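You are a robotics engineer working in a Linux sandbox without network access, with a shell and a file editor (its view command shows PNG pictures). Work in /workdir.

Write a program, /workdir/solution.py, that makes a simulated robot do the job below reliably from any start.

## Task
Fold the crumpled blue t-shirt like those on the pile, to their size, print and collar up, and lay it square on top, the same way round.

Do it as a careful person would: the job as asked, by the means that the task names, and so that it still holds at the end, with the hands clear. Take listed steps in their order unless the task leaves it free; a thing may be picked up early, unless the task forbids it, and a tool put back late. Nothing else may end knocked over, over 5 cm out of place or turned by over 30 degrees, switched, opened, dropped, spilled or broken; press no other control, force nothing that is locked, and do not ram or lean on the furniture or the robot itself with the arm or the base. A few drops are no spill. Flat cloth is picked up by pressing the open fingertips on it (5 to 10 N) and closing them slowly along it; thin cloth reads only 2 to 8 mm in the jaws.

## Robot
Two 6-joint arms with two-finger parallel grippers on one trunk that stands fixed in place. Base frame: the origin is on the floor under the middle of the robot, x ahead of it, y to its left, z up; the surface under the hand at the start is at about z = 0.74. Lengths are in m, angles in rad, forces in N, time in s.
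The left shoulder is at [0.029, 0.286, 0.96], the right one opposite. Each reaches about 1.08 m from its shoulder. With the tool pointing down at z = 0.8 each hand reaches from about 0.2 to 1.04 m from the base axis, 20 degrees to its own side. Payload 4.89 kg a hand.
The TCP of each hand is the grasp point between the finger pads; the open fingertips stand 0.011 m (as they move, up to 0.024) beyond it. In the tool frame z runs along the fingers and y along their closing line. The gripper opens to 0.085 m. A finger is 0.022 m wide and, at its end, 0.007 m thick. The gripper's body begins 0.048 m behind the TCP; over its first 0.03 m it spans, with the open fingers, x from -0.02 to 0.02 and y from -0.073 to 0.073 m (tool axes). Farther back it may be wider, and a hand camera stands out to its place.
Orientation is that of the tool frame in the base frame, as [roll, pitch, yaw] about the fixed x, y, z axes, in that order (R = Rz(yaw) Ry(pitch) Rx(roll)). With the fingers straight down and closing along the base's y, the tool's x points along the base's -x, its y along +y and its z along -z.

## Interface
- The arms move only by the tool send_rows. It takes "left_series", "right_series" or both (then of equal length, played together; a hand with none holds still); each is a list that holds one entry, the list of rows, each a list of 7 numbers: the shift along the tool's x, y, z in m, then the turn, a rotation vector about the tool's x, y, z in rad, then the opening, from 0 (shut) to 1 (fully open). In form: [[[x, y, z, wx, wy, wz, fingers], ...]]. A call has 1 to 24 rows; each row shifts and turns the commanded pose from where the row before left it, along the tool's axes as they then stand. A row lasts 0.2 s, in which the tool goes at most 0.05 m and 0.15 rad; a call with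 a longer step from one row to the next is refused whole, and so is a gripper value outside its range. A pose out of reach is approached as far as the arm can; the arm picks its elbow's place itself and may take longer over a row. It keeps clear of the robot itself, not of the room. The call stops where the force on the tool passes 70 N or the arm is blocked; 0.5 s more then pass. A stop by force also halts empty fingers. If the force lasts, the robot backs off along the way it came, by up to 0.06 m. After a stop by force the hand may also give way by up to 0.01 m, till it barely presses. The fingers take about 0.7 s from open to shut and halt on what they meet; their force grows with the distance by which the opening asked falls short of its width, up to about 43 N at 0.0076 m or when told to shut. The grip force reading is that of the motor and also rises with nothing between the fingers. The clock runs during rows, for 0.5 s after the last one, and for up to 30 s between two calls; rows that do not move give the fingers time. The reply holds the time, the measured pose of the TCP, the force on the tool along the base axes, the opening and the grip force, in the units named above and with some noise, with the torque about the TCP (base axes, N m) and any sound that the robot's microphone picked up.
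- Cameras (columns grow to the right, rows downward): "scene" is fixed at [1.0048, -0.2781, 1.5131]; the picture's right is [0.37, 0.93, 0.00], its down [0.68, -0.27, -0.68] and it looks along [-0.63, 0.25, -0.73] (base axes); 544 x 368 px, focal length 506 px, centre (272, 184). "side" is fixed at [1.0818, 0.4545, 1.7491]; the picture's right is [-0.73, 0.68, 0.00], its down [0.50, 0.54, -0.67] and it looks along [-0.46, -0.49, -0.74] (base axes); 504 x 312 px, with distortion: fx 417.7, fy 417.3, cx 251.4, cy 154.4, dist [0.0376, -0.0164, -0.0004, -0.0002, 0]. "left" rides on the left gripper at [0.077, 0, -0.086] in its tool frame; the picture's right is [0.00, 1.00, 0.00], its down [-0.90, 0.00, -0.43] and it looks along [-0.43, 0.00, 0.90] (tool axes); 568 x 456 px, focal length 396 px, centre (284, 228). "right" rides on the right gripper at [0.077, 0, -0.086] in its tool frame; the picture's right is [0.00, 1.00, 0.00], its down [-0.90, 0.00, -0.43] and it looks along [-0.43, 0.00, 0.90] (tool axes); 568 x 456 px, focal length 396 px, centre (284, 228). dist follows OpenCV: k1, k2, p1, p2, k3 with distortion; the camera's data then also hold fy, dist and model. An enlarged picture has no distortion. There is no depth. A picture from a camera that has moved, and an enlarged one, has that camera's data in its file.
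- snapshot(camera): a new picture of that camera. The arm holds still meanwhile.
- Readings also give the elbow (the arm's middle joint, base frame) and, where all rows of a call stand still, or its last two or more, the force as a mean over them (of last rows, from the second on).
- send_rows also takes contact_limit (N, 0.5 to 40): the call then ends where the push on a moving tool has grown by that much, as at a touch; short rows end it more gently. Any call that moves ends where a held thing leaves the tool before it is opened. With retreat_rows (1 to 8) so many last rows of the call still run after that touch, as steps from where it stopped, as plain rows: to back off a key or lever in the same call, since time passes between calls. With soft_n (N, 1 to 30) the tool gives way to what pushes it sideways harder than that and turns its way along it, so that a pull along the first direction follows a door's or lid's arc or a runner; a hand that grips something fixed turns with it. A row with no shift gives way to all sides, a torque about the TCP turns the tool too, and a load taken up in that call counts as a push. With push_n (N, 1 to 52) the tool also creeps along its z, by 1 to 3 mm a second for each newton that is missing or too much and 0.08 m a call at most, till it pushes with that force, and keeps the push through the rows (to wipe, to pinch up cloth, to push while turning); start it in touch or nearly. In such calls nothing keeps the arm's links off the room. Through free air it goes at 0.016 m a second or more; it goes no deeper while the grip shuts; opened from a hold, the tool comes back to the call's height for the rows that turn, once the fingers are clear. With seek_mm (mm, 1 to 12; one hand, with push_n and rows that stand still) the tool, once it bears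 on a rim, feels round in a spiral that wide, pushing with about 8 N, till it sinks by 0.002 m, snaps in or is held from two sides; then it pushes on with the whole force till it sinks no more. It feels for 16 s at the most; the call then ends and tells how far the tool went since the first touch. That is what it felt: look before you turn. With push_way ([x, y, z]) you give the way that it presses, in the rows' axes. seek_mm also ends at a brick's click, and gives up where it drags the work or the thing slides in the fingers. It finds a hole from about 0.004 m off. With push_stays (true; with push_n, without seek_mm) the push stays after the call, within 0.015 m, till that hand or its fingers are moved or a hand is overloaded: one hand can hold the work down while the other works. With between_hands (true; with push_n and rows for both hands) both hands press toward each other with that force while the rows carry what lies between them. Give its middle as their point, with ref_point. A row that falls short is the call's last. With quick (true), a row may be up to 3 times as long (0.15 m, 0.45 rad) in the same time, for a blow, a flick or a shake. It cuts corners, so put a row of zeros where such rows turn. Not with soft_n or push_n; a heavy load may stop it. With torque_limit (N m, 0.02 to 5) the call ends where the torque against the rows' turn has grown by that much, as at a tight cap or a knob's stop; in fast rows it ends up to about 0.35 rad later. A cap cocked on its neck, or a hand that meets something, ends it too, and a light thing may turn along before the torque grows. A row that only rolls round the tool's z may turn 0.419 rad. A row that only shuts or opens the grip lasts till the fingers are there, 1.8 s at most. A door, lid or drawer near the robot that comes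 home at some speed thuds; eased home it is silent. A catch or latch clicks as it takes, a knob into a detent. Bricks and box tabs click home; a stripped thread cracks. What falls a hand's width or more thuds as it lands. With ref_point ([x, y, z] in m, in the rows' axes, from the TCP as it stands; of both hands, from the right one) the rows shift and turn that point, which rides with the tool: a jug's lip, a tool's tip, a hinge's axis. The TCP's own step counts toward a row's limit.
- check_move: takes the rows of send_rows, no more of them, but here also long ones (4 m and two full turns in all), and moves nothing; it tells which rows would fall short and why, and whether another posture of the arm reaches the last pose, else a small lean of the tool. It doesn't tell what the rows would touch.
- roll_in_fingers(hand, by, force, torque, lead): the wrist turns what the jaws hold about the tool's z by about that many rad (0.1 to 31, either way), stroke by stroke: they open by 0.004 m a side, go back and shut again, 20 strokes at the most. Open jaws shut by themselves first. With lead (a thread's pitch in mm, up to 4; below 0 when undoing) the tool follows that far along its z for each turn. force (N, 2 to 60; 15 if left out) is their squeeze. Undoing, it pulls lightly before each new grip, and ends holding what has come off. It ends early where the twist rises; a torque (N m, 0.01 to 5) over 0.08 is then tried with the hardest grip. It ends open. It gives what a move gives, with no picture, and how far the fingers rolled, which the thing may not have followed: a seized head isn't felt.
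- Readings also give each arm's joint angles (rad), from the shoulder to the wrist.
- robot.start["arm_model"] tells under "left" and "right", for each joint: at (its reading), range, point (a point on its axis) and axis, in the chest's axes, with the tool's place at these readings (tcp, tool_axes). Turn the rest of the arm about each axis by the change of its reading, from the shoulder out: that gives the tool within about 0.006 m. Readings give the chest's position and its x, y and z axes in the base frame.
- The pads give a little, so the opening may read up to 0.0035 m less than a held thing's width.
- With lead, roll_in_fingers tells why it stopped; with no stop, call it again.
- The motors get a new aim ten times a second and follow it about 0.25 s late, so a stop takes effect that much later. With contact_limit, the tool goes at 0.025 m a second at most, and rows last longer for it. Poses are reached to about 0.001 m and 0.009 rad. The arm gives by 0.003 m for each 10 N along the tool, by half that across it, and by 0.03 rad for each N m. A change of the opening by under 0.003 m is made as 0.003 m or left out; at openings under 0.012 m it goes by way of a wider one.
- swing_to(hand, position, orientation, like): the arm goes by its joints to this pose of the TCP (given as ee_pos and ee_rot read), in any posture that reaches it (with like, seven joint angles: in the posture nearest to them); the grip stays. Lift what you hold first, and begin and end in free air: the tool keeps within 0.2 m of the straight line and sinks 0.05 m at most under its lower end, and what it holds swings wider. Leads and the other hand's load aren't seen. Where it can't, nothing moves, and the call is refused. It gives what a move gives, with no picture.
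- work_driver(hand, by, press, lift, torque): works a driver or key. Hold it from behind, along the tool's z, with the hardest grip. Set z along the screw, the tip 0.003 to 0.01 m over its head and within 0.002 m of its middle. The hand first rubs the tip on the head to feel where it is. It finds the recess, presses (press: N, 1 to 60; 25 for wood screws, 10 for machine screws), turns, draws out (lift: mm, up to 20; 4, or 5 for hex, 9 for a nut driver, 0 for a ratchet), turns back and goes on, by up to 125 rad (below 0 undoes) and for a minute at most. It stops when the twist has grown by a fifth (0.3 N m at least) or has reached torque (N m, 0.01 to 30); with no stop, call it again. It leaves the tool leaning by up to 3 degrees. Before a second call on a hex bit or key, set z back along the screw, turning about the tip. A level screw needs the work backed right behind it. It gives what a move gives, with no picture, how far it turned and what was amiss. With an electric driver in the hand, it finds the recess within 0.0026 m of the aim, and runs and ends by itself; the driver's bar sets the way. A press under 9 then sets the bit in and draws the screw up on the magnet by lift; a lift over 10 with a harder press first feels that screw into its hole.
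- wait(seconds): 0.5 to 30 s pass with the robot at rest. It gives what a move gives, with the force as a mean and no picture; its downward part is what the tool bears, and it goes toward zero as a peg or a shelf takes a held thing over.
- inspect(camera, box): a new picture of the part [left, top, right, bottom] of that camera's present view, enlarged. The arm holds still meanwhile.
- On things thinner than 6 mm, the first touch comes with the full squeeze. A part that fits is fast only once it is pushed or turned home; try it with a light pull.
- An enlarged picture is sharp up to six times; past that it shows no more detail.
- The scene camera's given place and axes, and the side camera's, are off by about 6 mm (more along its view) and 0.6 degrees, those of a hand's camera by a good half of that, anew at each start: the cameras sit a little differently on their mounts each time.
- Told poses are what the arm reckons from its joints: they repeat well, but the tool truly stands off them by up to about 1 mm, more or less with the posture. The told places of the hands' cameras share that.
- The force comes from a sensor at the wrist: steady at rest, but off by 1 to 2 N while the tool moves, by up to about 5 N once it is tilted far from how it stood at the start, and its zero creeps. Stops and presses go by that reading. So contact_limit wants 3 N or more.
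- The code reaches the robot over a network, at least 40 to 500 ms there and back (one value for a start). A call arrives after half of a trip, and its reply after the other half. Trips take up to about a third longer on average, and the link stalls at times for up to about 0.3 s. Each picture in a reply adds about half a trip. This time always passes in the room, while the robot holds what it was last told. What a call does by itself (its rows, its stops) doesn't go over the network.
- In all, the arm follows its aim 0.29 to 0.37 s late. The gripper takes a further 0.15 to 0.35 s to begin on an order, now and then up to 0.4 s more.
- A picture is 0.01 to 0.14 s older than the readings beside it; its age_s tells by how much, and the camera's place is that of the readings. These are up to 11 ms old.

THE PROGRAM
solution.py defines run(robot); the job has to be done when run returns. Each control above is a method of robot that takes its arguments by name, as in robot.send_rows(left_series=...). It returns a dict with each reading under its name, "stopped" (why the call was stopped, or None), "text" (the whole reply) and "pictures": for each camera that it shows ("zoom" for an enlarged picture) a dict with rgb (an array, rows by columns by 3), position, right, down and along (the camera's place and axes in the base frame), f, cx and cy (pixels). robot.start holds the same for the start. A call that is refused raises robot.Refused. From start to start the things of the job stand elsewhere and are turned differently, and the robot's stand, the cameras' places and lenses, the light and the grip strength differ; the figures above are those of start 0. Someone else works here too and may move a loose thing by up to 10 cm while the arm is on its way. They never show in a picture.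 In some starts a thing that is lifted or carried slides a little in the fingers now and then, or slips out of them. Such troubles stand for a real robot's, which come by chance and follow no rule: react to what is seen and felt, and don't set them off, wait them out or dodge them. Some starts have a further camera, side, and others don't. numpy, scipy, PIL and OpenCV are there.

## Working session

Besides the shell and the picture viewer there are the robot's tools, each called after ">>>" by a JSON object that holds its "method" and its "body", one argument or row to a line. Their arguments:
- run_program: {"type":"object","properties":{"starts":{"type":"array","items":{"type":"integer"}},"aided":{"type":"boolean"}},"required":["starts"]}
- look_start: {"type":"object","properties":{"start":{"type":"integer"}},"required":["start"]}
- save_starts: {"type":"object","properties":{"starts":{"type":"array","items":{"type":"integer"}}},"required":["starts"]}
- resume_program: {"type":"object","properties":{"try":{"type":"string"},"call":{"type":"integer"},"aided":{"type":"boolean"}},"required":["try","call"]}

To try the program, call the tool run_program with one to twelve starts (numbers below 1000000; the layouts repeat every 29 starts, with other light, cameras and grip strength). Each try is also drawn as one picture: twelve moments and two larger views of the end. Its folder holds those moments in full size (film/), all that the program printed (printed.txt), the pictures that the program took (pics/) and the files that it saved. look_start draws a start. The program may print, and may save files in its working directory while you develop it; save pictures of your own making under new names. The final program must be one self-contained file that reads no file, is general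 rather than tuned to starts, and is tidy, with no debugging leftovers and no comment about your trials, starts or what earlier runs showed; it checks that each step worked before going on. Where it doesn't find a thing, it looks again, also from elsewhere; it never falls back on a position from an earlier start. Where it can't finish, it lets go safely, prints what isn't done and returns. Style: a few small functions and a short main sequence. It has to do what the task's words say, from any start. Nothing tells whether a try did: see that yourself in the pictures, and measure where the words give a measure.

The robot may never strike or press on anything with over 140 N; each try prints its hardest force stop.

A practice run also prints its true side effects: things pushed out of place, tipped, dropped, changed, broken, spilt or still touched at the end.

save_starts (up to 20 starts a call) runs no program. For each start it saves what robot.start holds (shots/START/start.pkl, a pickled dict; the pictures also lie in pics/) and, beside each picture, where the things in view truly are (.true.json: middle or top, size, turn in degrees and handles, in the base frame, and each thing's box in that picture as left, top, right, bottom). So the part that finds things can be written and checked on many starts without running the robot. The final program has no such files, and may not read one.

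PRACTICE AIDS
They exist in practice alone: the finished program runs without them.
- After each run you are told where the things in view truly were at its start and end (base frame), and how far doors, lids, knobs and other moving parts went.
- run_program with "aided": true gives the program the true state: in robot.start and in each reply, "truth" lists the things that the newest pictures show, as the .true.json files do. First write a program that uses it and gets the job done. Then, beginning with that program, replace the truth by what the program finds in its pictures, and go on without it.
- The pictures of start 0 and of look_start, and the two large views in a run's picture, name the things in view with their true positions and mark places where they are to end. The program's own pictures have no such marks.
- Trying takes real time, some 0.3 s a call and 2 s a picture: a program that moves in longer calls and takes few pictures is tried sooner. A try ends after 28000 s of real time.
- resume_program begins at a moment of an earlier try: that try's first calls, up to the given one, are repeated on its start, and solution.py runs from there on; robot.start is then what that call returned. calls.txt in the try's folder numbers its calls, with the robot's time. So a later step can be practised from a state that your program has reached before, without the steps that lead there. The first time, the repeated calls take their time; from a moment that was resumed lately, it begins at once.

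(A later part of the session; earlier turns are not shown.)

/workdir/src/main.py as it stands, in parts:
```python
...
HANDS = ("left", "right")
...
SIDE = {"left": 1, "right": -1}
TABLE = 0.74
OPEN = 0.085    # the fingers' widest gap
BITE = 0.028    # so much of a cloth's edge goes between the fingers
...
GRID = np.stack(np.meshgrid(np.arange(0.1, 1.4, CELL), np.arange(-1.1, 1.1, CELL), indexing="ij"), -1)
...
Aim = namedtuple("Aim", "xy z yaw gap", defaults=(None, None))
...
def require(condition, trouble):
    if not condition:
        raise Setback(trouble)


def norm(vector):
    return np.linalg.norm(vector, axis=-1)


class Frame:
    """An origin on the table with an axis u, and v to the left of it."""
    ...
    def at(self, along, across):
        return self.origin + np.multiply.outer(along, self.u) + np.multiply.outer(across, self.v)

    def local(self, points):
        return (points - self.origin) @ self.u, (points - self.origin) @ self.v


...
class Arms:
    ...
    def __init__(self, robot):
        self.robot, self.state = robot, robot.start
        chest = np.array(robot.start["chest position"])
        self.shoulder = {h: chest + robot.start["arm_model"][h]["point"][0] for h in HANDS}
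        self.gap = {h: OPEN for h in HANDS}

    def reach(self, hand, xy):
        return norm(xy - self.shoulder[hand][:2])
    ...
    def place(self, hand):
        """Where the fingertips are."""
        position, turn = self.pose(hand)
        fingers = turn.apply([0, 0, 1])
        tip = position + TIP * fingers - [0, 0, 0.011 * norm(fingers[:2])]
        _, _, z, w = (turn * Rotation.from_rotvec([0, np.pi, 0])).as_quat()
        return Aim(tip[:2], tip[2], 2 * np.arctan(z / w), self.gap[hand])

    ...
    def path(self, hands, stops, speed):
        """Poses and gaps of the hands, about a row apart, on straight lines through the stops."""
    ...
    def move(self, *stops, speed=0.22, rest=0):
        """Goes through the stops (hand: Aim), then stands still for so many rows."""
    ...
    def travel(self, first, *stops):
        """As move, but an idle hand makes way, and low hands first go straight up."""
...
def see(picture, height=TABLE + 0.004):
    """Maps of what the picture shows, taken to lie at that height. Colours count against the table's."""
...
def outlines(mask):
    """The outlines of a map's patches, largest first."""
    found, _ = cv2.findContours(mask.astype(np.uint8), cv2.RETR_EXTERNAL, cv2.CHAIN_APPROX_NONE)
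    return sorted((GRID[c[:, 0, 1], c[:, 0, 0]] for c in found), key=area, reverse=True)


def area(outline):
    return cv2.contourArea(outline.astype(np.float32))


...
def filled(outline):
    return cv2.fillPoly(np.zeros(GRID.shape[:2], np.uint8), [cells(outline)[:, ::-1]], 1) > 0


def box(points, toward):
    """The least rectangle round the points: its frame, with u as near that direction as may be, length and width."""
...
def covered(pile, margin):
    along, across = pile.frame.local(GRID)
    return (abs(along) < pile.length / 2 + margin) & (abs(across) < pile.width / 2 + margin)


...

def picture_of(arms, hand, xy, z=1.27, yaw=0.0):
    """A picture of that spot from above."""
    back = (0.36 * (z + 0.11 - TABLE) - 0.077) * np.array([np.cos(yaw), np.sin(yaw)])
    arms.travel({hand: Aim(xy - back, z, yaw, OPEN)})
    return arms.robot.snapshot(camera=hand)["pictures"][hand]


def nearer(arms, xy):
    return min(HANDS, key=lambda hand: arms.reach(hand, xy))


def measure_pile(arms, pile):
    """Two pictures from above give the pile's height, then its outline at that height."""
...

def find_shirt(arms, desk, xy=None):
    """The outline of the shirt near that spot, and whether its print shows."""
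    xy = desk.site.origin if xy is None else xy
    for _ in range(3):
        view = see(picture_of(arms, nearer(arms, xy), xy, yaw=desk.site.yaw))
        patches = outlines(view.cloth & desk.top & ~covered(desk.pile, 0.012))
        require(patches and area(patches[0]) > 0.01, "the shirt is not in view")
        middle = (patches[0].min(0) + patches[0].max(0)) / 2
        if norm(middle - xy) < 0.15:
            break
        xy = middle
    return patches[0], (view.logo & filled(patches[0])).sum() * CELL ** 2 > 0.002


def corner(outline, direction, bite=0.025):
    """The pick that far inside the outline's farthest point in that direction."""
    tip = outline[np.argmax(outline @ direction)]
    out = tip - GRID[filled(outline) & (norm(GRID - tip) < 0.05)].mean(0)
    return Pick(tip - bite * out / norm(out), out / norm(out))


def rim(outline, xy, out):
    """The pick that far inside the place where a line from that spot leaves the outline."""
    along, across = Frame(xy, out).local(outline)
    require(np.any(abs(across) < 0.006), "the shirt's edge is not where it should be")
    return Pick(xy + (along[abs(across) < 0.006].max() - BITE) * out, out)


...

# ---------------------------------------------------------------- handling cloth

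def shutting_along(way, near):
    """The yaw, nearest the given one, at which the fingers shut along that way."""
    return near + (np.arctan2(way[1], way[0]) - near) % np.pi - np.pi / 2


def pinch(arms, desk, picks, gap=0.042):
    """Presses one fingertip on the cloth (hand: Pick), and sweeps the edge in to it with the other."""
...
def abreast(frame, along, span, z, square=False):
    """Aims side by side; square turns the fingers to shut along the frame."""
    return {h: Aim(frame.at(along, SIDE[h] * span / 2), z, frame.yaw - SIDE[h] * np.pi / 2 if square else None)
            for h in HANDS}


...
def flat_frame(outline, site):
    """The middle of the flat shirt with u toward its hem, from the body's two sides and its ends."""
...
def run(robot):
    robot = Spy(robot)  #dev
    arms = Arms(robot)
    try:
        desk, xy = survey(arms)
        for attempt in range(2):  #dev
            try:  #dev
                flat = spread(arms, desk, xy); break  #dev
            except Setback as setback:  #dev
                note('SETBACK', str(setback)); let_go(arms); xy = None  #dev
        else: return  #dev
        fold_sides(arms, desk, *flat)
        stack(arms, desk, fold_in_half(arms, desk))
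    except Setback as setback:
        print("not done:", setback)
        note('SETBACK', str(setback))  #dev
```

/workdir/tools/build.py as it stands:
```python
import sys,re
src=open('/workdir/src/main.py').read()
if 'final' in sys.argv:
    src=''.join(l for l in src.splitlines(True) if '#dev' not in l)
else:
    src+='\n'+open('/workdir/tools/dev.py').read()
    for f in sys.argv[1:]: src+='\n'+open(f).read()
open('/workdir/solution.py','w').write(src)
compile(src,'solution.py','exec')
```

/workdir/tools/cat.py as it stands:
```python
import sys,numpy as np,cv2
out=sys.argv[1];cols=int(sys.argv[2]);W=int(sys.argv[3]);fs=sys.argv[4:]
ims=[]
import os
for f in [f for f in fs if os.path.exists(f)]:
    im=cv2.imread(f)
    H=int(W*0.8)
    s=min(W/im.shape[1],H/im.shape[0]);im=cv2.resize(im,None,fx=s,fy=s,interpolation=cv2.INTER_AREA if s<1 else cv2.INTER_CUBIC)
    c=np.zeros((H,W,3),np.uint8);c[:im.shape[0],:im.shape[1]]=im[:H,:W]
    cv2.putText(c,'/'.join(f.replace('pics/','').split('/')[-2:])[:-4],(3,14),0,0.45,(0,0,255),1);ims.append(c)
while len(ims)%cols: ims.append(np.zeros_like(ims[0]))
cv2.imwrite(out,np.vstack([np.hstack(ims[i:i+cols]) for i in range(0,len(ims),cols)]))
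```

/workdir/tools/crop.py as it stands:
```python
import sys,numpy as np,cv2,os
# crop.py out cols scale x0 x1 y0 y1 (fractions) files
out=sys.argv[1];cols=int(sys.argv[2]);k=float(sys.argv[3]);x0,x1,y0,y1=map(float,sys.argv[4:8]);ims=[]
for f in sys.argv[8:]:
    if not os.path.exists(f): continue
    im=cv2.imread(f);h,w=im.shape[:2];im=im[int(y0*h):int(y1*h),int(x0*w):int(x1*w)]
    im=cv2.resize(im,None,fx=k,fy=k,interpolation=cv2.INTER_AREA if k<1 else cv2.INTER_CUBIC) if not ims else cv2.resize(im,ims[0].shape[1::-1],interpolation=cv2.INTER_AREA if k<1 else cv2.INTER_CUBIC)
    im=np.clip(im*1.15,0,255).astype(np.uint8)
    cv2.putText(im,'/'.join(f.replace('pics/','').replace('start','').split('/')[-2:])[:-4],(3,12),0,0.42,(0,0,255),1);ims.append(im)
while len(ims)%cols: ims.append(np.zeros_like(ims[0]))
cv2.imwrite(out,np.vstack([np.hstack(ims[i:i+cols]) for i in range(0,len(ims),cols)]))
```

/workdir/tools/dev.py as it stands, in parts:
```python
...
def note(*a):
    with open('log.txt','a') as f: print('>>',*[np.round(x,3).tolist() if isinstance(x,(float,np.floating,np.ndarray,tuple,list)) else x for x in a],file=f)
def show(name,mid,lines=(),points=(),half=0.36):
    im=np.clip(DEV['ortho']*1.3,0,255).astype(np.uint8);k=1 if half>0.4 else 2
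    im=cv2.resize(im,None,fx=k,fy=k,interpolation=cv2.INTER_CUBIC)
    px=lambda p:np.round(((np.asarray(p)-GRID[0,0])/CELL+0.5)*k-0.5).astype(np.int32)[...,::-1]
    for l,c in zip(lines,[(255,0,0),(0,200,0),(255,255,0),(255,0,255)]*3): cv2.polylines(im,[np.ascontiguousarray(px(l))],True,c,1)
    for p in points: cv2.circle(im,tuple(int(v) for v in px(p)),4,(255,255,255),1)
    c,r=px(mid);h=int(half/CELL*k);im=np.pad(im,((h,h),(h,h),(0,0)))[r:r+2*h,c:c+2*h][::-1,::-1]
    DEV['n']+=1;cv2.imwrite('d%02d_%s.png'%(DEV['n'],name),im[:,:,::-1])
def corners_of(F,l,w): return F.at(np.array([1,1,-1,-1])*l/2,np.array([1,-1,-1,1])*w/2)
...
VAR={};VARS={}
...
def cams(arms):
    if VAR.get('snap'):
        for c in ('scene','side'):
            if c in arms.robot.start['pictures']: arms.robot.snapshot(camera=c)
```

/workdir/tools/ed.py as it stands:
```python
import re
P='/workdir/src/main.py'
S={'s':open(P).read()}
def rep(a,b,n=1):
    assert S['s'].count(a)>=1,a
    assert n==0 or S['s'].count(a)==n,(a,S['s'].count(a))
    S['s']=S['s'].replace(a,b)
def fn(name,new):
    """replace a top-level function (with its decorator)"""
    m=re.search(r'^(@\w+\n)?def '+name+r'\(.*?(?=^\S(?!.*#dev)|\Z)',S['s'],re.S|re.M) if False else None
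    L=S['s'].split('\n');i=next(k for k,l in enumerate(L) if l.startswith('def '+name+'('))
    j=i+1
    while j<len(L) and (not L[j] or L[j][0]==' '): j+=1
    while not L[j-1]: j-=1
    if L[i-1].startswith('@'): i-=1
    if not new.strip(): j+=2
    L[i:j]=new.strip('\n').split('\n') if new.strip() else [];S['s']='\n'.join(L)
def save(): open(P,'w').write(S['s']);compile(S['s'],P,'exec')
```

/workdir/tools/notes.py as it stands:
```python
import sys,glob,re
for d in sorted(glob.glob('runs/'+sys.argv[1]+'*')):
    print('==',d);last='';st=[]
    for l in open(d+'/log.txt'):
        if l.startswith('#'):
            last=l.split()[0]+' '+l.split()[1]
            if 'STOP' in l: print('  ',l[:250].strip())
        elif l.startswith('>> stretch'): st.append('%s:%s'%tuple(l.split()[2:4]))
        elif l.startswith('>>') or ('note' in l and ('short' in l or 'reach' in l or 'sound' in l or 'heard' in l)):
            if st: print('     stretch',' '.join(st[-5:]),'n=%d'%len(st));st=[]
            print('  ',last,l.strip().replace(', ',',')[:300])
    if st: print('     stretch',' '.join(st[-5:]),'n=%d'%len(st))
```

View /workdir/view/a.png

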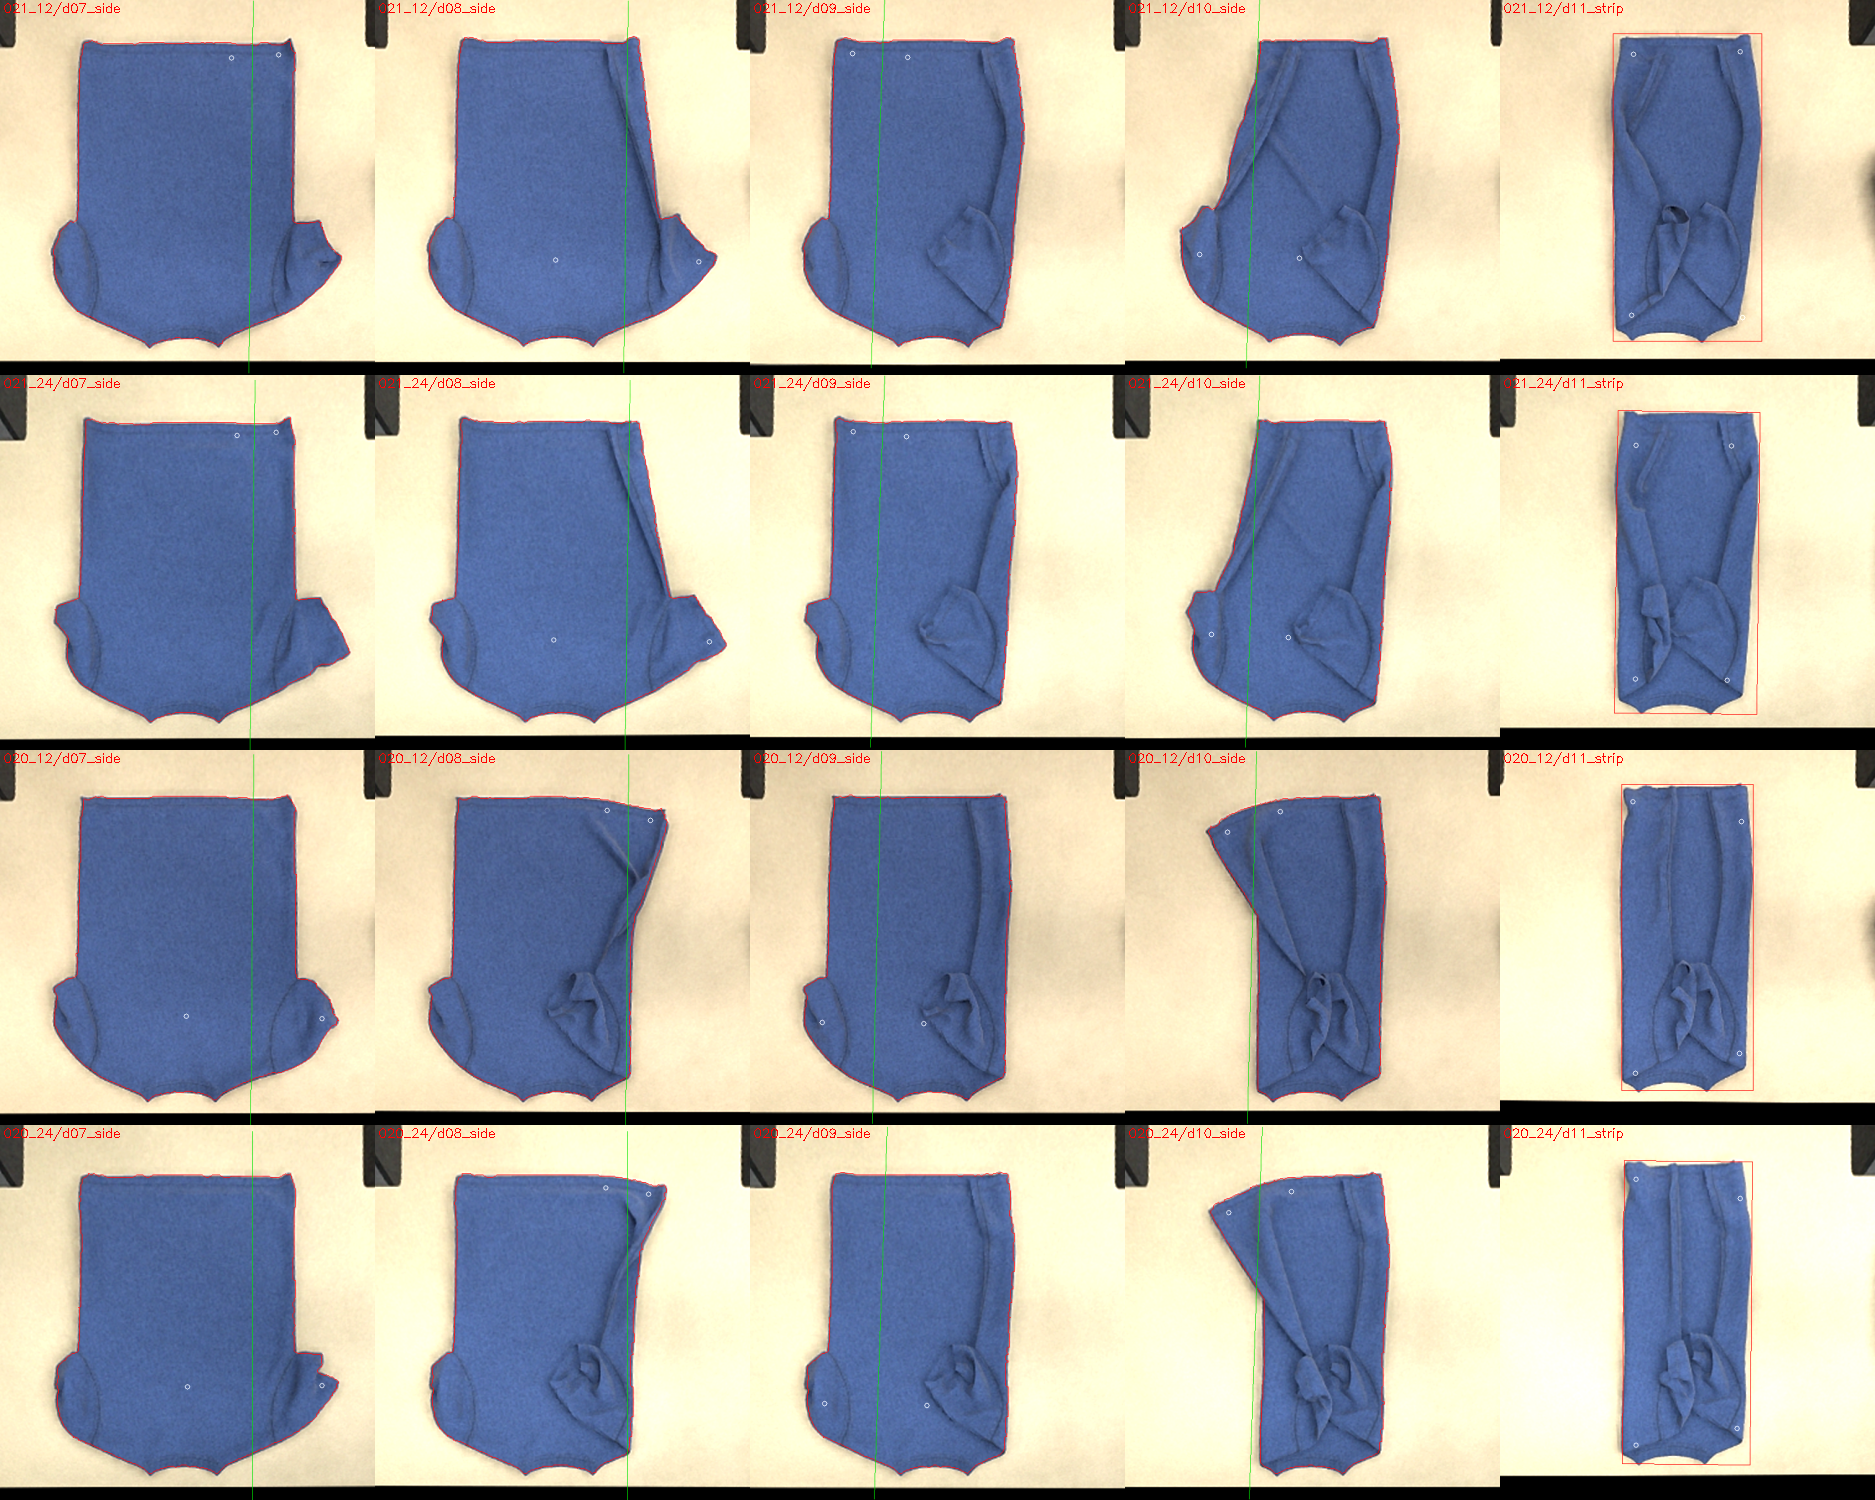

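```bash
cd /workdir && python tools/crop.py view/a.png 5 0.62 0.08 0.92 0.08 0.92 $(for r in 020_start0 020_start16 020_start21 020_start2; do ls runs/$r/d*side.png; ls runs/$r/d*strip.png | head -1; done); grep -n -A22 "^def release" runs/020_start12/solution.py | head -12;  grep -n -A14 "^def fold_over" runs/020_start12/solution.py; grep -n -A32 "^def fold_in(" runs/020_start12/solution.py
```

```text
398:def release(arms, ways):
399-    """Lets go, and strokes the pinched ends down flat in those directions."""
400-    arms.grip(ways, 0.024)
401-    arms.move({h: arms.place(h)._replace(xy=arms.place(h).xy + 0.04 * way) for h, way in ways.items()},
402-              speed=0.1)
403-
404-
405-def abreast(frame, along, span, z, square=False):
406-    """Aims side by side; square turns the fingers to shut along the frame."""
407-    return {h: Aim(frame.at(along, SIDE[h] * span / 2), z, frame.yaw - SIDE[h] * np.pi / 2 if square else None)
408-            for h in HANDS}
409-
436:def fold_over(arms, picks, ends, height, way):
437-    """Carries the pinched spots over to their ends in half circles, and lets go."""
438-    stops = []
439-    for share in np.linspace(0, 1, 9)[1:]:
440-        stops.append({})
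441-        for h, (xy, _) in picks.items():
442-            yaw = arms.place(h).yaw
443-            stops[-1][h] = Aim(xy + (ends[h] - xy) * (1 - np.cos(np.pi * share)) / 2,
444-                               TABLE + height * share + 0.45 * norm(ends[h] - xy) * np.sin(np.pi * share),
445-                               yaw + share * (shutting_along(way, yaw) - yaw))
446-    arms.move(*stops, speed=0.16)
447-    release(arms, {h: way for h in picks})
448-
449-
450-# ---------------------------------------------------------------- spreading
595:def fold_in(arms, desk, hand, find, crease, end, height):
596-    outline, _ = find_shirt(arms, desk)
597-    pick = find(outline, crease, hand)
598-    show('side', desk.site.origin, [outline, crease.at(np.array([-0.3, 0.3]), np.zeros(2))], [pick.xy, end])  #dev
599-    pinch(arms, desk, {hand: pick})
600-    fold_over(arms, {hand: pick}, {hand: end}, height, -SIDE[hand] * crease.v)
601-
602-
603-def fold_side(arms, desk, outline, crease, hand):
604-    """Turns that hand's side of the shirt in over the crease: the sleeve, then the hem's corner."""
605-    for find, height in ((sleeve_end, 0.02), (hem_corner, 0.014)):
606-        along, across = crease.local(find(outline, crease, hand).xy)
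607-        fold_in(arms, desk, hand, find, crease, crease.at(along, SIDE[hand] * 0.006 - across), height)
608-
609-
610-def fold_sides(arms, desk, outline, frame):
611-    width = desk.pile.width + 0.004
612-    fold_side(arms, desk, outline, Frame(frame.at(0, -width / 2), frame.u), "right")
613-    outline, _ = find_shirt(arms, desk, frame.origin)
614-    edge = edge_line(outline, frame, -1, -0.17, 0.19)
615-    note('edge', frame.local(edge.origin), np.degrees(edge.yaw - frame.yaw), -width / 2)  #dev
616-    fold_side(arms, desk, outline, Frame(edge.at(0, width), edge.u), "left")
617-
618-
619-@retried
620-def fold_in_half(arms, desk):
621-    """Lays the collar on the hem."""
622-    outline, _ = find_shirt(arms, desk)
623-    strip, length, width = box(outline, desk.site.u)
624-    note('strip', length, width, area(outline) / length / width)  #dev
625-    picks = {h: rim(outline, strip.at(0, SIDE[h] * (width / 2 - 0.022)), -strip.u) for h in HANDS}
626-    ends = {h: strip.at(*np.multiply(strip.local(picks[h].xy), (-1, 1.04))) for h in HANDS}
627-    show('strip', strip.origin, [corners_of(strip, length, width)], [p.xy for p in picks.values()] + list(ends.values()))  #dev
```

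View /workdir/view/a.png

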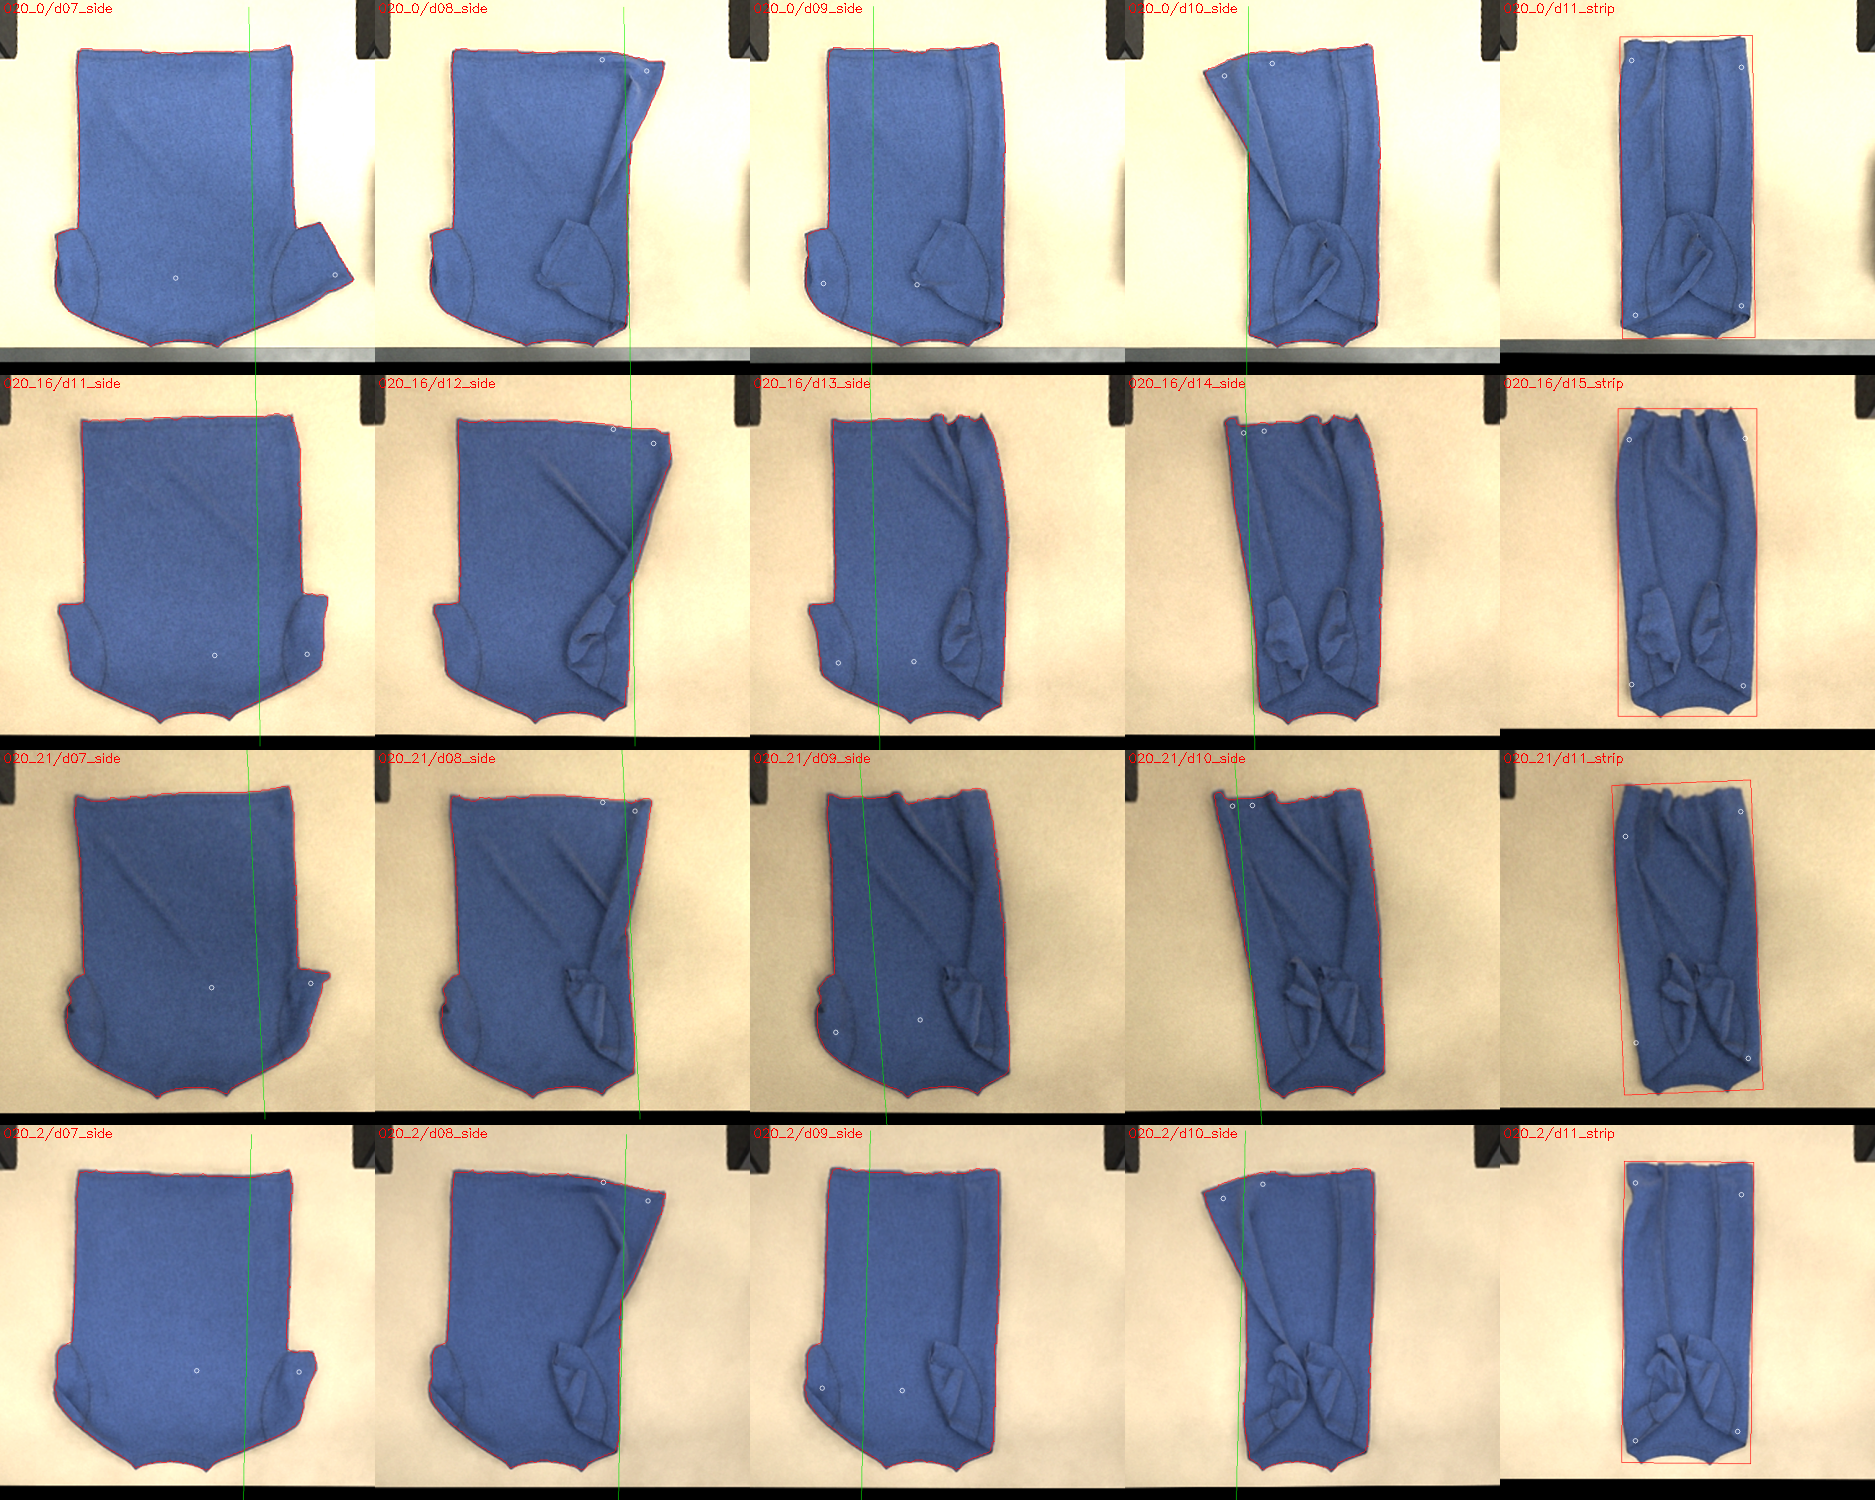

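```bash
cd /workdir && cp src/main.py src/main_021.py && python - <<'E'
import sys;sys.path.insert(0,'tools')
from ed import *
rep('''        self.gap = {h: OPEN for h in HANDS}
''','''        self.gap = {h: OPEN for h in HANDS}
        self.aim_error = {h: np.zeros(2) for h in HANDS}    # of the hand's camera: ahead, to the left
''')
fn('picture_of','''
def picture_of(arms, hand, xy, z=1.27, yaw=0.0):
    """A picture of that spot from above."""
    ahead = Frame((0, 0), np.array([np.cos(yaw), np.sin(yaw)]))
    arms.travel({hand: Aim(xy - (0.36 * (z + 0.11 - TABLE) - 0.077) * ahead.u, z, yaw, OPEN)})
    picture = arms.robot.snapshot(camera=hand)["pictures"][hand]
    return {**picture, "position": np.subtract(picture["position"], [*ahead.at(*arms.aim_error[hand]), 0])}
''')
rep('''def find_shirt(arms, desk, xy=None):''','''def find_shirt(arms, desk, xy=None, turn=0):''')
rep("nearer(arms, xy), xy, yaw=desk.site.yaw))","nearer(arms, xy), xy, yaw=desk.site.yaw + turn))")
rep('''def corner(outline, direction''','''def calibrate(arms, desk):
    """The flat shirt seems to shift as the camera turns; that tells how far off the camera's aim is."""
    hand = nearer(arms, desk.site.origin)
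    turn = -SIDE[hand]
    turned, straight = (complex(*GRID[filled(find_shirt(arms, desk, turn=t)[0])].mean(0)) for t in (turn, 0))
    error = (turned - straight) / (np.exp(1j * turn) - 1) / np.exp(1j * desk.site.yaw)
    note('aim', error.real, error.imag)  #dev
    if abs(error) < 0.02:
        arms.aim_error[hand] += (error.real, error.imag)


def corner(outline, direction''')
rep("def rim(outline, xy, out):","def rim(outline, xy, out, bite=BITE):")
rep(".max() - BITE) * out, out)",".max() - bite) * out, out)")
rep('''# ---------------------------------------------------------------- handling cloth''','''def side_seam(outline, frame, hand):
    return rim(outline, frame.at(VAR[hand], 0), SIDE[hand] * frame.v)


# ---------------------------------------------------------------- handling cloth''')
fn('release','''
def release(arms, ways):
    """Lets go, and tips the pinched ends over in those directions as the fingers rise."""
    arms.grip(ways, 0.028)
    places = {h: arms.place(h) for h in ways}
    arms.move({h: Aim(xy + 0.04 * ways[h], z + 0.006, yaw) for h, (xy, z, yaw, _) in places.items()}, speed=0.1)
''')
fn('fold_over','''
def fold_over(arms, picks, ends, height, way):
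    """Carries the pinched spots over to their ends in arcs, and lets go."""
    stops = []
    for share in np.linspace(0, 1, 9)[1:]:
        stops.append({})
        for h, (xy, _) in picks.items():
            yaw = arms.place(h).yaw
            turn = shutting_along(way, yaw) - yaw
            stops[-1][h] = Aim(xy + (ends[h] - xy) * (1 - np.cos(np.pi * share)) / 2,
                               TABLE + height * share + 0.42 * norm(ends[h] - xy) * np.sin(np.pi * share),
                               yaw + share * turn * (abs(turn) < 0.9))
    arms.move(*stops, speed=0.16)
    release(arms, {h: way for h in picks})
''')
fn('fold_in','''
@retried
def fold_in(arms, desk, hand, find, crease, flat, height):
    outline, _ = find_shirt(arms, desk)
    pick = find(outline, crease, hand)
    along, across = crease.local(find(flat, crease, hand).xy)
    if find is hem_corner:
        across = crease.local(pick.xy)[1]
        note('hem out', SIDE[hand] * across + BITE)  #dev
    end = crease.at(along, SIDE[hand] * 0.008 - across)
    show('side', desk.site.origin, [outline, crease.at(np.array([-0.3, 0.3]), np.zeros(2))], [pick.xy, end])  #dev
    if SIDE[hand] * across > 0:
        pinch(arms, desk, {hand: pick})
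        fold_over(arms, {hand: pick}, {hand: end}, height, -SIDE[hand] * crease.v)
''')
fn('fold_side','''
def fold_side(arms, desk, outline, crease, hand):
    """Turns that hand's side of the shirt in over the crease: the seam, the sleeve, and the hem's corner if it lags."""
    for find, height in ((side_seam, 0.014), (sleeve_end, 0.022), (hem_corner, 0.014))[VAR[hand] == 0:]:
        fold_in(arms, desk, hand, find, crease, outline, height)
''')
fn('fold_sides','''
def fold_sides(arms, desk):
    calibrate(arms, desk)
    outline, _ = find_shirt(arms, desk)
    frame = flat_frame(outline, desk.site)
    note('flat at', frame.at(0.23, 0.172), frame.at(0.23, -0.172))  #dev
    for hand in ("right", "left"):
        fold_side(arms, desk, outline, Frame(frame.at(0, SIDE[hand] * desk.pile.width / 2), frame.u), hand)
''')
fn('fold_in_half','''
@retried
def fold_in_half(arms, desk):
    """Lays the hem on the shoulders."""
    outline, _ = find_shirt(arms, desk)
    strip, length, width = box(outline, desk.site.u)
    note('strip', length, width, area(outline) / length / width)  #dev
    way = 1 if VAR['half'] == 'collar' else -1  #dev
    picks = {h: rim(outline, rim(outline, strip.at(-way * (length / 2 - 0.045), 0), SIDE[h] * strip.v, 0.02).xy, -way * strip.u, 0.032) for h in HANDS}
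    ends = {h: strip.at(*np.multiply(strip.local(picks[h].xy), (-1, 1.02)) + (0.003 * way, 0)) for h in HANDS}
    show('strip', strip.origin, [corners_of(strip, length, width)], [p.xy for p in picks.values()] + list(ends.values()))  #dev
    pinch(arms, desk, picks, 0.048)
    fold_over(arms, picks, ends, 0.026, way * strip.u)
    return strip.at(way * length / 4, 0)
''')
fn('stack','''
@retried
def stack(arms, desk, xy):
    """Lifts the packet by its open end, and brushes it down on the pile."""
    pile = measure_pile(arms, desk.pile)
    hand = nearer(arms, pile.frame.origin)
    view = see(picture_of(arms, hand, xy, 1.12), TABLE + 0.012)
    patches = outlines(view.cloth & desk.top & ~covered(pile, 0.012))
    require(patches, "the folded shirt is not in view")
    packet, length, width = box(patches[0], desk.site.u)
    note('packet', length, width, area(patches[0]) / length / width)  #dev
    span = width - 0.05
    way = 1 if VAR['half'] == 'collar' else -1  #dev
    picks = {h: rim(patches[0], packet.at(0, SIDE[h] * span / 2), way * packet.u, 0.036) for h in HANDS}
    grip = np.mean([way * packet.local(p.xy)[0] for p in picks.values()])
    note('open end', [packet.local(p.xy)[0] for p in picks.values()], np.degrees(packet.yaw))  #dev
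    show('packet', packet.origin, [corners_of(packet, length, width)], [p.xy for p in picks.values()], half=0.2)  #dev
    pinch(arms, desk, picks, 0.052)
    hang = grip + length / 2
    arms.move(abreast(packet, 0.06 * way, span, TABLE + 0.11, True),
              abreast(packet, -0.06 * way, span, pile.top + hang + 0.04, True),
              abreast(pile.frame, -0.14, span, pile.top + hang + 0.04, True), speed=0.16, rest=2)
    cams(arms)  #dev
    arms.move(*(abreast(pile.frame, along, span, pile.top + height, True) for along, height in
                ((-0.12, hang - 0.02), (-0.04, hang - 0.06), (0.05, 0.07), (grip + 0.006, 0.026))), speed=0.12)
    arms.grip(HANDS, 0.034)
    view = see(picture_of(arms, hand, pile.frame.origin, 1.12, pile.frame.yaw), pile.top + 0.015)
    show('final', pile.frame.origin, [corners_of(*pile[:3])], [pile.logo], half=0.2)  #dev
    cams(arms)  #dev
''')
rep("fold_sides(arms, desk, *flat)","fold_sides(arms, desk)")
save()
E
cat > src/v.py <<'E'
VAR.update(snap=1,half='hem',left=0.12,right=0.07)
VARS={16:dict(half='collar',left=0.07,right=0.12),24:dict(half='collar',left=0,right=0),12:dict(left=0.07,right=0.12),21:dict(left=0,right=0),5:dict(),0:dict()}
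E
python tools/build.py src/v.py
```

```text
(no output)
```

>>> {"method": "run_program", "body": {
  "starts": [16,24,12,2,21,5],
  "aided": true
}}

```text
start 16: the program ran to its end; ended at 194 s after 120 calls; force stops 0; side effects: none; picture: runs/022_start16/film.png
truly, at the start (base frame, m): blue t-shirt middle [0.464, -0.023, 0.766], its own corners (two of the hem, then the upper outer ends) [[0.415, -0.056, 0.746], [0.431, -0.005, 0.742], [0.48, -0.054, 0.741], [0.434, 0.12, 0.747]], the middle of its top edge [0.496, 0.023, 0.742], 20% lying open; folded blue t-shirt middle [0.53, -0.34, 0.771], turned -92.0 degrees; folded blue t-shirt middle [0.527, -0.351, 0.75], turned -95.0 degrees
truly, at the end (base frame, m): blue t-shirt middle [0.496, -0.33, 0.799], its own corners (two of the hem, then the upper outer ends) [[0.609, -0.236, 0.805], [0.596, -0.429, 0.805], [0.465, -0.35, 0.803], [0.435, -0.264, 0.806]], the middle of its top edge [0.619, -0.329, 0.785], 25% lying open; folded blue t-shirt middle [0.53, -0.34, 0.771], turned -92.0 degrees; folded blue t-shirt middle [0.527, -0.351, 0.75], turned -95.0 degrees

start 24: the program ran to its end; ended at 280 s after 132 calls; force stops 0; side effects: none; picture: runs/022_start24/film.png
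truly, at the start (base frame, m): blue t-shirt middle [0.534, -0.08, 0.766], its own corners (two of the hem, then the upper outer ends) [[0.483, -0.111, 0.746], [0.502, -0.061, 0.742], [0.548, -0.112, 0.741], [0.511, 0.064, 0.747]], the middle of its top edge [0.568, -0.036, 0.742], 20% lying open; folded blue t-shirt middle [0.6, -0.321, 0.771], turned -92.0 degrees; folded blue t-shirt middle [0.598, -0.331, 0.75], turned -94.0 degrees
truly, at the end (base frame, m): blue t-shirt middle [0.56, -0.34, 0.801], its own corners (two of the hem, then the upper outer ends) [[0.566, -0.406, 0.786], [0.698, -0.378, 0.794], [0.489, -0.387, 0.816], [0.582, -0.253, 0.782]], the middle of its top edge [0.697, -0.344, 0.783], 26% lying open; folded blue t-shirt middle [0.6, -0.321, 0.771], turned -92.0 degrees; folded blue t-shirt middle [0.598, -0.331, 0.75], turned -94.0 degrees

start 12: the program ran to its end; ended at 255 s after 146 calls; force stops 0; side effects: none; picture: runs/022_start12/film.png
truly, at the start (base frame, m): blue t-shirt middle [0.528, 0.049, 0.766], its own corners (two of the hem, then the upper outer ends) [[0.47, 0.035, 0.746], [0.504, 0.077, 0.742], [0.533, 0.015, 0.741], [0.55, 0.194, 0.747]], the middle of its top edge [0.574, 0.081, 0.742], 20% lying open; folded blue t-shirt middle [0.544, -0.306, 0.771], turned -78.0 degrees; folded blue t-shirt middle [0.546, -0.307, 0.75], turned -81.0 degrees
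truly, at the end (base frame, m): blue t-shirt middle [0.461, -0.251, 0.775], its own corners (two of the hem, then the upper outer ends) [[0.582, -0.168, 0.77], [0.575, -0.387, 0.802], [0.394, -0.223, 0.766], [0.469, -0.172, 0.757]], the middle of its top edge [0.343, -0.117, 0.742], 43% lying open; folded blue t-shirt middle [0.544, -0.306, 0.771], turned -78.0 degrees; folded blue t-shirt middle [0.546, -0.307, 0.75], turned -81.0 degrees

start 2: the program ran to its end; ended at 207 s after 121 calls; force stops 0; side effects: none; picture: runs/022_start2/film.png
truly, at the start (base frame, m): blue t-shirt middle [0.439, 0.058, 0.766], its own corners (two of the hem, then the upper outer ends) [[0.38, 0.057, 0.746], [0.422, 0.091, 0.742], [0.436, 0.023, 0.741], [0.492, 0.194, 0.747]], the middle of its top edge [0.491, 0.079, 0.742], 20% lying open; folded blue t-shirt middle [0.537, -0.308, 0.771], turned -87.0 degrees; folded blue t-shirt middle [0.536, -0.315, 0.75], turned -90.0 degrees
truly, at the end (base frame, m): blue t-shirt middle [0.446, -0.235, 0.77], its own corners (two of the hem, then the upper outer ends) [[0.581, -0.186, 0.803], [0.609, -0.437, 0.773], [0.367, -0.234, 0.753], [0.434, -0.147, 0.762]], the middle of its top edge [0.315, -0.101, 0.742], 45% lying open; folded blue t-shirt middle [0.537, -0.308, 0.771], turned -87.0 degrees; folded blue t-shirt middle [0.536, -0.315, 0.75], turned -90.0 degrees

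start 21: the program ran to its end; ended at 237 s after 128 calls; force stops 0; side effects: visitor tee is still touched; picture: runs/022_start21/film.png
truly, at the start (base frame, m): blue t-shirt middle [0.462, -0.048, 0.766], its own corners (two of the hem, then the upper outer ends) [[0.406, -0.069, 0.746], [0.435, -0.023, 0.742], [0.471, -0.082, 0.741], [0.467, 0.098, 0.747]], the middle of its top edge [0.504, -0.011, 0.742], 21% lying open; folded blue t-shirt middle [0.443, -0.344, 0.771], turned -89.0 degrees; folded blue t-shirt middle [0.441, -0.352, 0.75], turned -92.0 degrees
truly, at the end (base frame, m): blue t-shirt middle [0.533, 0.089, 0.753], its own corners (two of the hem, then the upper outer ends) [[0.421, 0.148, 0.76], [0.418, 0.046, 0.746], [0.526, 0.06, 0.762], [0.547, 0.138, 0.749]], the middle of its top edge [0.418, 0.106, 0.742], 25% lying open; folded blue t-shirt middle [0.443, -0.344, 0.771], turned -89.0 degrees; folded blue t-shirt middle [0.441, -0.352, 0.75], turned -92.0 degrees
the fingers missed the cloth
the fingers missed the cloth
not done: the fingers missed the cloth

start 5: the program ran to its end; ended at 241 s after 120 calls; force stops 0; side effects: none; picture: runs/022_start5/film.png
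truly, at the start (base frame, m): blue t-shirt middle [0.635, 0.08, 0.766], its own corners (two of the hem, then the upper outer ends) [[0.575, 0.071, 0.746], [0.613, 0.11, 0.742], [0.636, 0.045, 0.741], [0.67, 0.222, 0.747]], the middle of its top edge [0.683, 0.107, 0.742], 21% lying open; folded blue t-shirt middle [0.733, -0.302, 0.771], turned -120.0 degrees; folded blue t-shirt middle [0.728, -0.303, 0.75], turned -122.0 degrees
truly, at the end (base frame, m): blue t-shirt middle [0.682, -0.298, 0.792], its own corners (two of the hem, then the upper outer ends) [[0.852, -0.248, 0.806], [0.779, -0.463, 0.788], [0.683, -0.276, 0.787], [0.575, -0.209, 0.741]], the middle of its top edge [0.669, -0.395, 0.801], 36% lying open; folded blue t-shirt middle [0.733, -0.302, 0.771], turned -120.0 degrees; folded blue t-shirt middle [0.728, -0.303, 0.75], turned -122.0 degrees
```

```bash
cd /workdir; python tools/notes.py 022 | grep -v -E "stretch|hem\?|site|cuffs|misfit" | cut -c1-160; python tools/cat.py view/a.png 6 330 $(for s in 16 24 12 2 21 5; do ls runs/022_start$s/d*strip.png | tail -1; done) $(for s in 16 24 12 2 21 5; do ls runs/022_start$s/d*packet.png | tail -1; done) $(for s in 16 24 12 2 5; do ls runs/022_start$s/d*final.png | tail -1; done)
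```

```text
== runs/022_start12
    >> layout 12 {'snap': 1,'half': 'hem','left': 0.07,'right': 0.12}
   #7 t=None >> pile [0.531,-0.311] 9.462 0.239 0.208 0.779 [-0.035,0.005]
   #33 t=None >> SETBACK the hem does not show
   #75 t=None >> flat 0.343 0.485 -4.216 -1.14
   #79 t=None >> aim 0.006 -0.007
   #81 t=None >> flat 0.343 0.487 -4.181 -1.487
   #81 t=None >> flat at [0.827,0.298] [0.81,-0.046]
   #99 t=None >> hem out -0.011
   #117 t=None >> hem out 0.015
   #119 t=None >> strip 0.484 0.244 0.767
   #130 t=None >> pile [0.531,-0.312] 9.337 0.238 0.209 0.777 [-0.035,0.005]
   #132 t=None >> packet 0.25 0.246 0.862
   #132 t=None >> open end [-0.067,-0.065] -0.0
== runs/022_start16
    >> layout 16 {'snap': 1,'half': 'collar','left': 0.07,'right': 0.12}
   #7 t=None >> pile [0.522,-0.34] -2.786 0.239 0.205 0.776 [-0.035,0.008]
   #49 t=None >> flat 0.346 0.486 -1.24 0.741
   #53 t=None >> aim 0.003 0.003
   #55 t=None >> flat 0.344 0.485 -1.234 0.086
   #55 t=None >> flat at [0.819,0.284] [0.816,-0.06]
   #73 t=None >> hem out -0.015
   #91 t=None >> hem out -0.005
   #93 t=None >> strip 0.488 0.214 0.838
   #104 t=None >> pile [0.522,-0.339] -3.888 0.238 0.206 0.777 [-0.035,0.006]
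   #106 t=None >> packet 0.234 0.214 0.858
   #106 t=None >> open end [0.069,0.051] -0.0
== runs/022_start2
    >> layout 2 {'snap': 1,'half': 'hem','left': 0.12,'right': 0.07}
   #7 t=None >> pile [0.524,-0.31] -0.0 0.24 0.208 0.771 [-0.036,0.005]
   #50 t=None >> flat 0.34 0.476 0.372 1.218
   #54 t=None >> aim 0.002 -0.001
   #56 t=None >> flat 0.34 0.479 0.0 1.503
   #56 t=None >> flat at [0.802,0.308] [0.807,-0.036]
   #74 t=None >> hem out 0.017
   #92 t=None >> hem out -0.022
   #94 t=None >> strip 0.471 0.239 0.769
   #105 t=None >> pile [0.523,-0.311] 0.716 0.238 0.207 0.771 [-0.035,0.006]
   #107 t=None >> packet 0.253 0.239 0.766
   #107 t=None >> open end [-0.062,-0.035] 4.236
== runs/022_start21
    >> layout 21 {'snap': 1,'half': 'hem','left': 0,'right': 0}
   #7 t=None >> pile [0.437,-0.344] -0.0 0.238 0.205 0.774 [-0.035,0.007]
   #48 t=None >> flat 0.352 0.487 -0.49 1.288
   #52 t=None >> aim -0.002 0.001
   #54 t=None >> flat 0.352 0.487 -0.064 1.113
   #54 t=None >> flat at [0.82,0.271] [0.823,-0.073]
   #64 t=None >> hem out 0.066
   #80 t=None >> hem out 0.062
   #88 t=None >> strip 0.496 0.207 0.906
   #99 t=None >> pile [0.438,-0.344] -0.0 0.239 0.205 0.774 [-0.035,0.007]
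   #101 t=None >> packet 0.25 0.207 0.908
   #101 t=None >> open end [-0.081,-0.083] -1.736
   #106 t=193.8 >> MISS
   #110 t=None >> pile [0.438,-0.345] -0.0 0.24 0.207 0.773 [-0.035,0.007]
   #112 t=None >> packet 0.248 0.208 0.885
   #112 t=None >> open end [-0.08,-0.074] -1.71
   #117 t=215.8 >> MISS
   #121 t=None >> pile [0.437,-0.344] -0.0 0.237 0.205 0.776 [-0.034,0.007]
   #123 t=None >> packet 0.248 0.207 0.89
   #123 t=None >> open end [-0.084,-0.074] -1.736
   #128 t=236.8 >> SETBACK the fingers missed the cloth
== runs/022_start24
    >> layout 24 {'snap': 1,'half': 'collar','left': 0,'right': 0}
   #7 t=None >> pile [0.588,-0.323] -1.061 0.239 0.205 0.785 [-0.035,0.008]
   #65 t=None >> flat 0.34 0.482 -0.306 -0.471
   #69 t=None >> aim -0.005 -0.004
   #71 t=None >> flat 0.339 0.482 -0.2 -0.3
   #71 t=None >> flat at [0.829,0.3] [0.827,-0.044]
   #81 t=None >> hem out 0.062
   #97 t=None >> hem out 0.059
   #105 t=None >> strip 0.503 0.207 0.888
   #116 t=None >> pile [0.588,-0.322] -2.324 0.238 0.205 0.787 [-0.035,0.007]
   #118 t=None >> packet 0.245 0.214 0.899
   #118 t=None >> open end [0.081,0.08] -3.9
== runs/022_start5
    >> layout 5 {'snap': 1,'half': 'hem','left': 0.12,'right': 0.07}
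   #7 t=None >> pile [0.731,-0.302] -30.009 0.238 0.207 0.775 [-0.034,0.007]
   #49 t=None >> flat 0.347 0.479 1.178 1.229
   #53 t=None >> aim 0.002 -0.005
   #55 t=None >> flat 0.347 0.479 1.383 1.496
   #55 t=None >> flat at [0.942,0.297] [0.951,-0.047]
   #73 t=None >> hem out 0.006
   #91 t=None >> hem out -0.014
   #93 t=None >> strip 0.486 0.235 0.8
   #104 t=None >> pile [0.733,-0.302] -31.197 0.24 0.209 0.773 [-0.035,0.006]
   #106 t=None >> packet 0.241 0.231 0.862
   #106 t=None >> open end [-0.072,-0.068] 1.931
```

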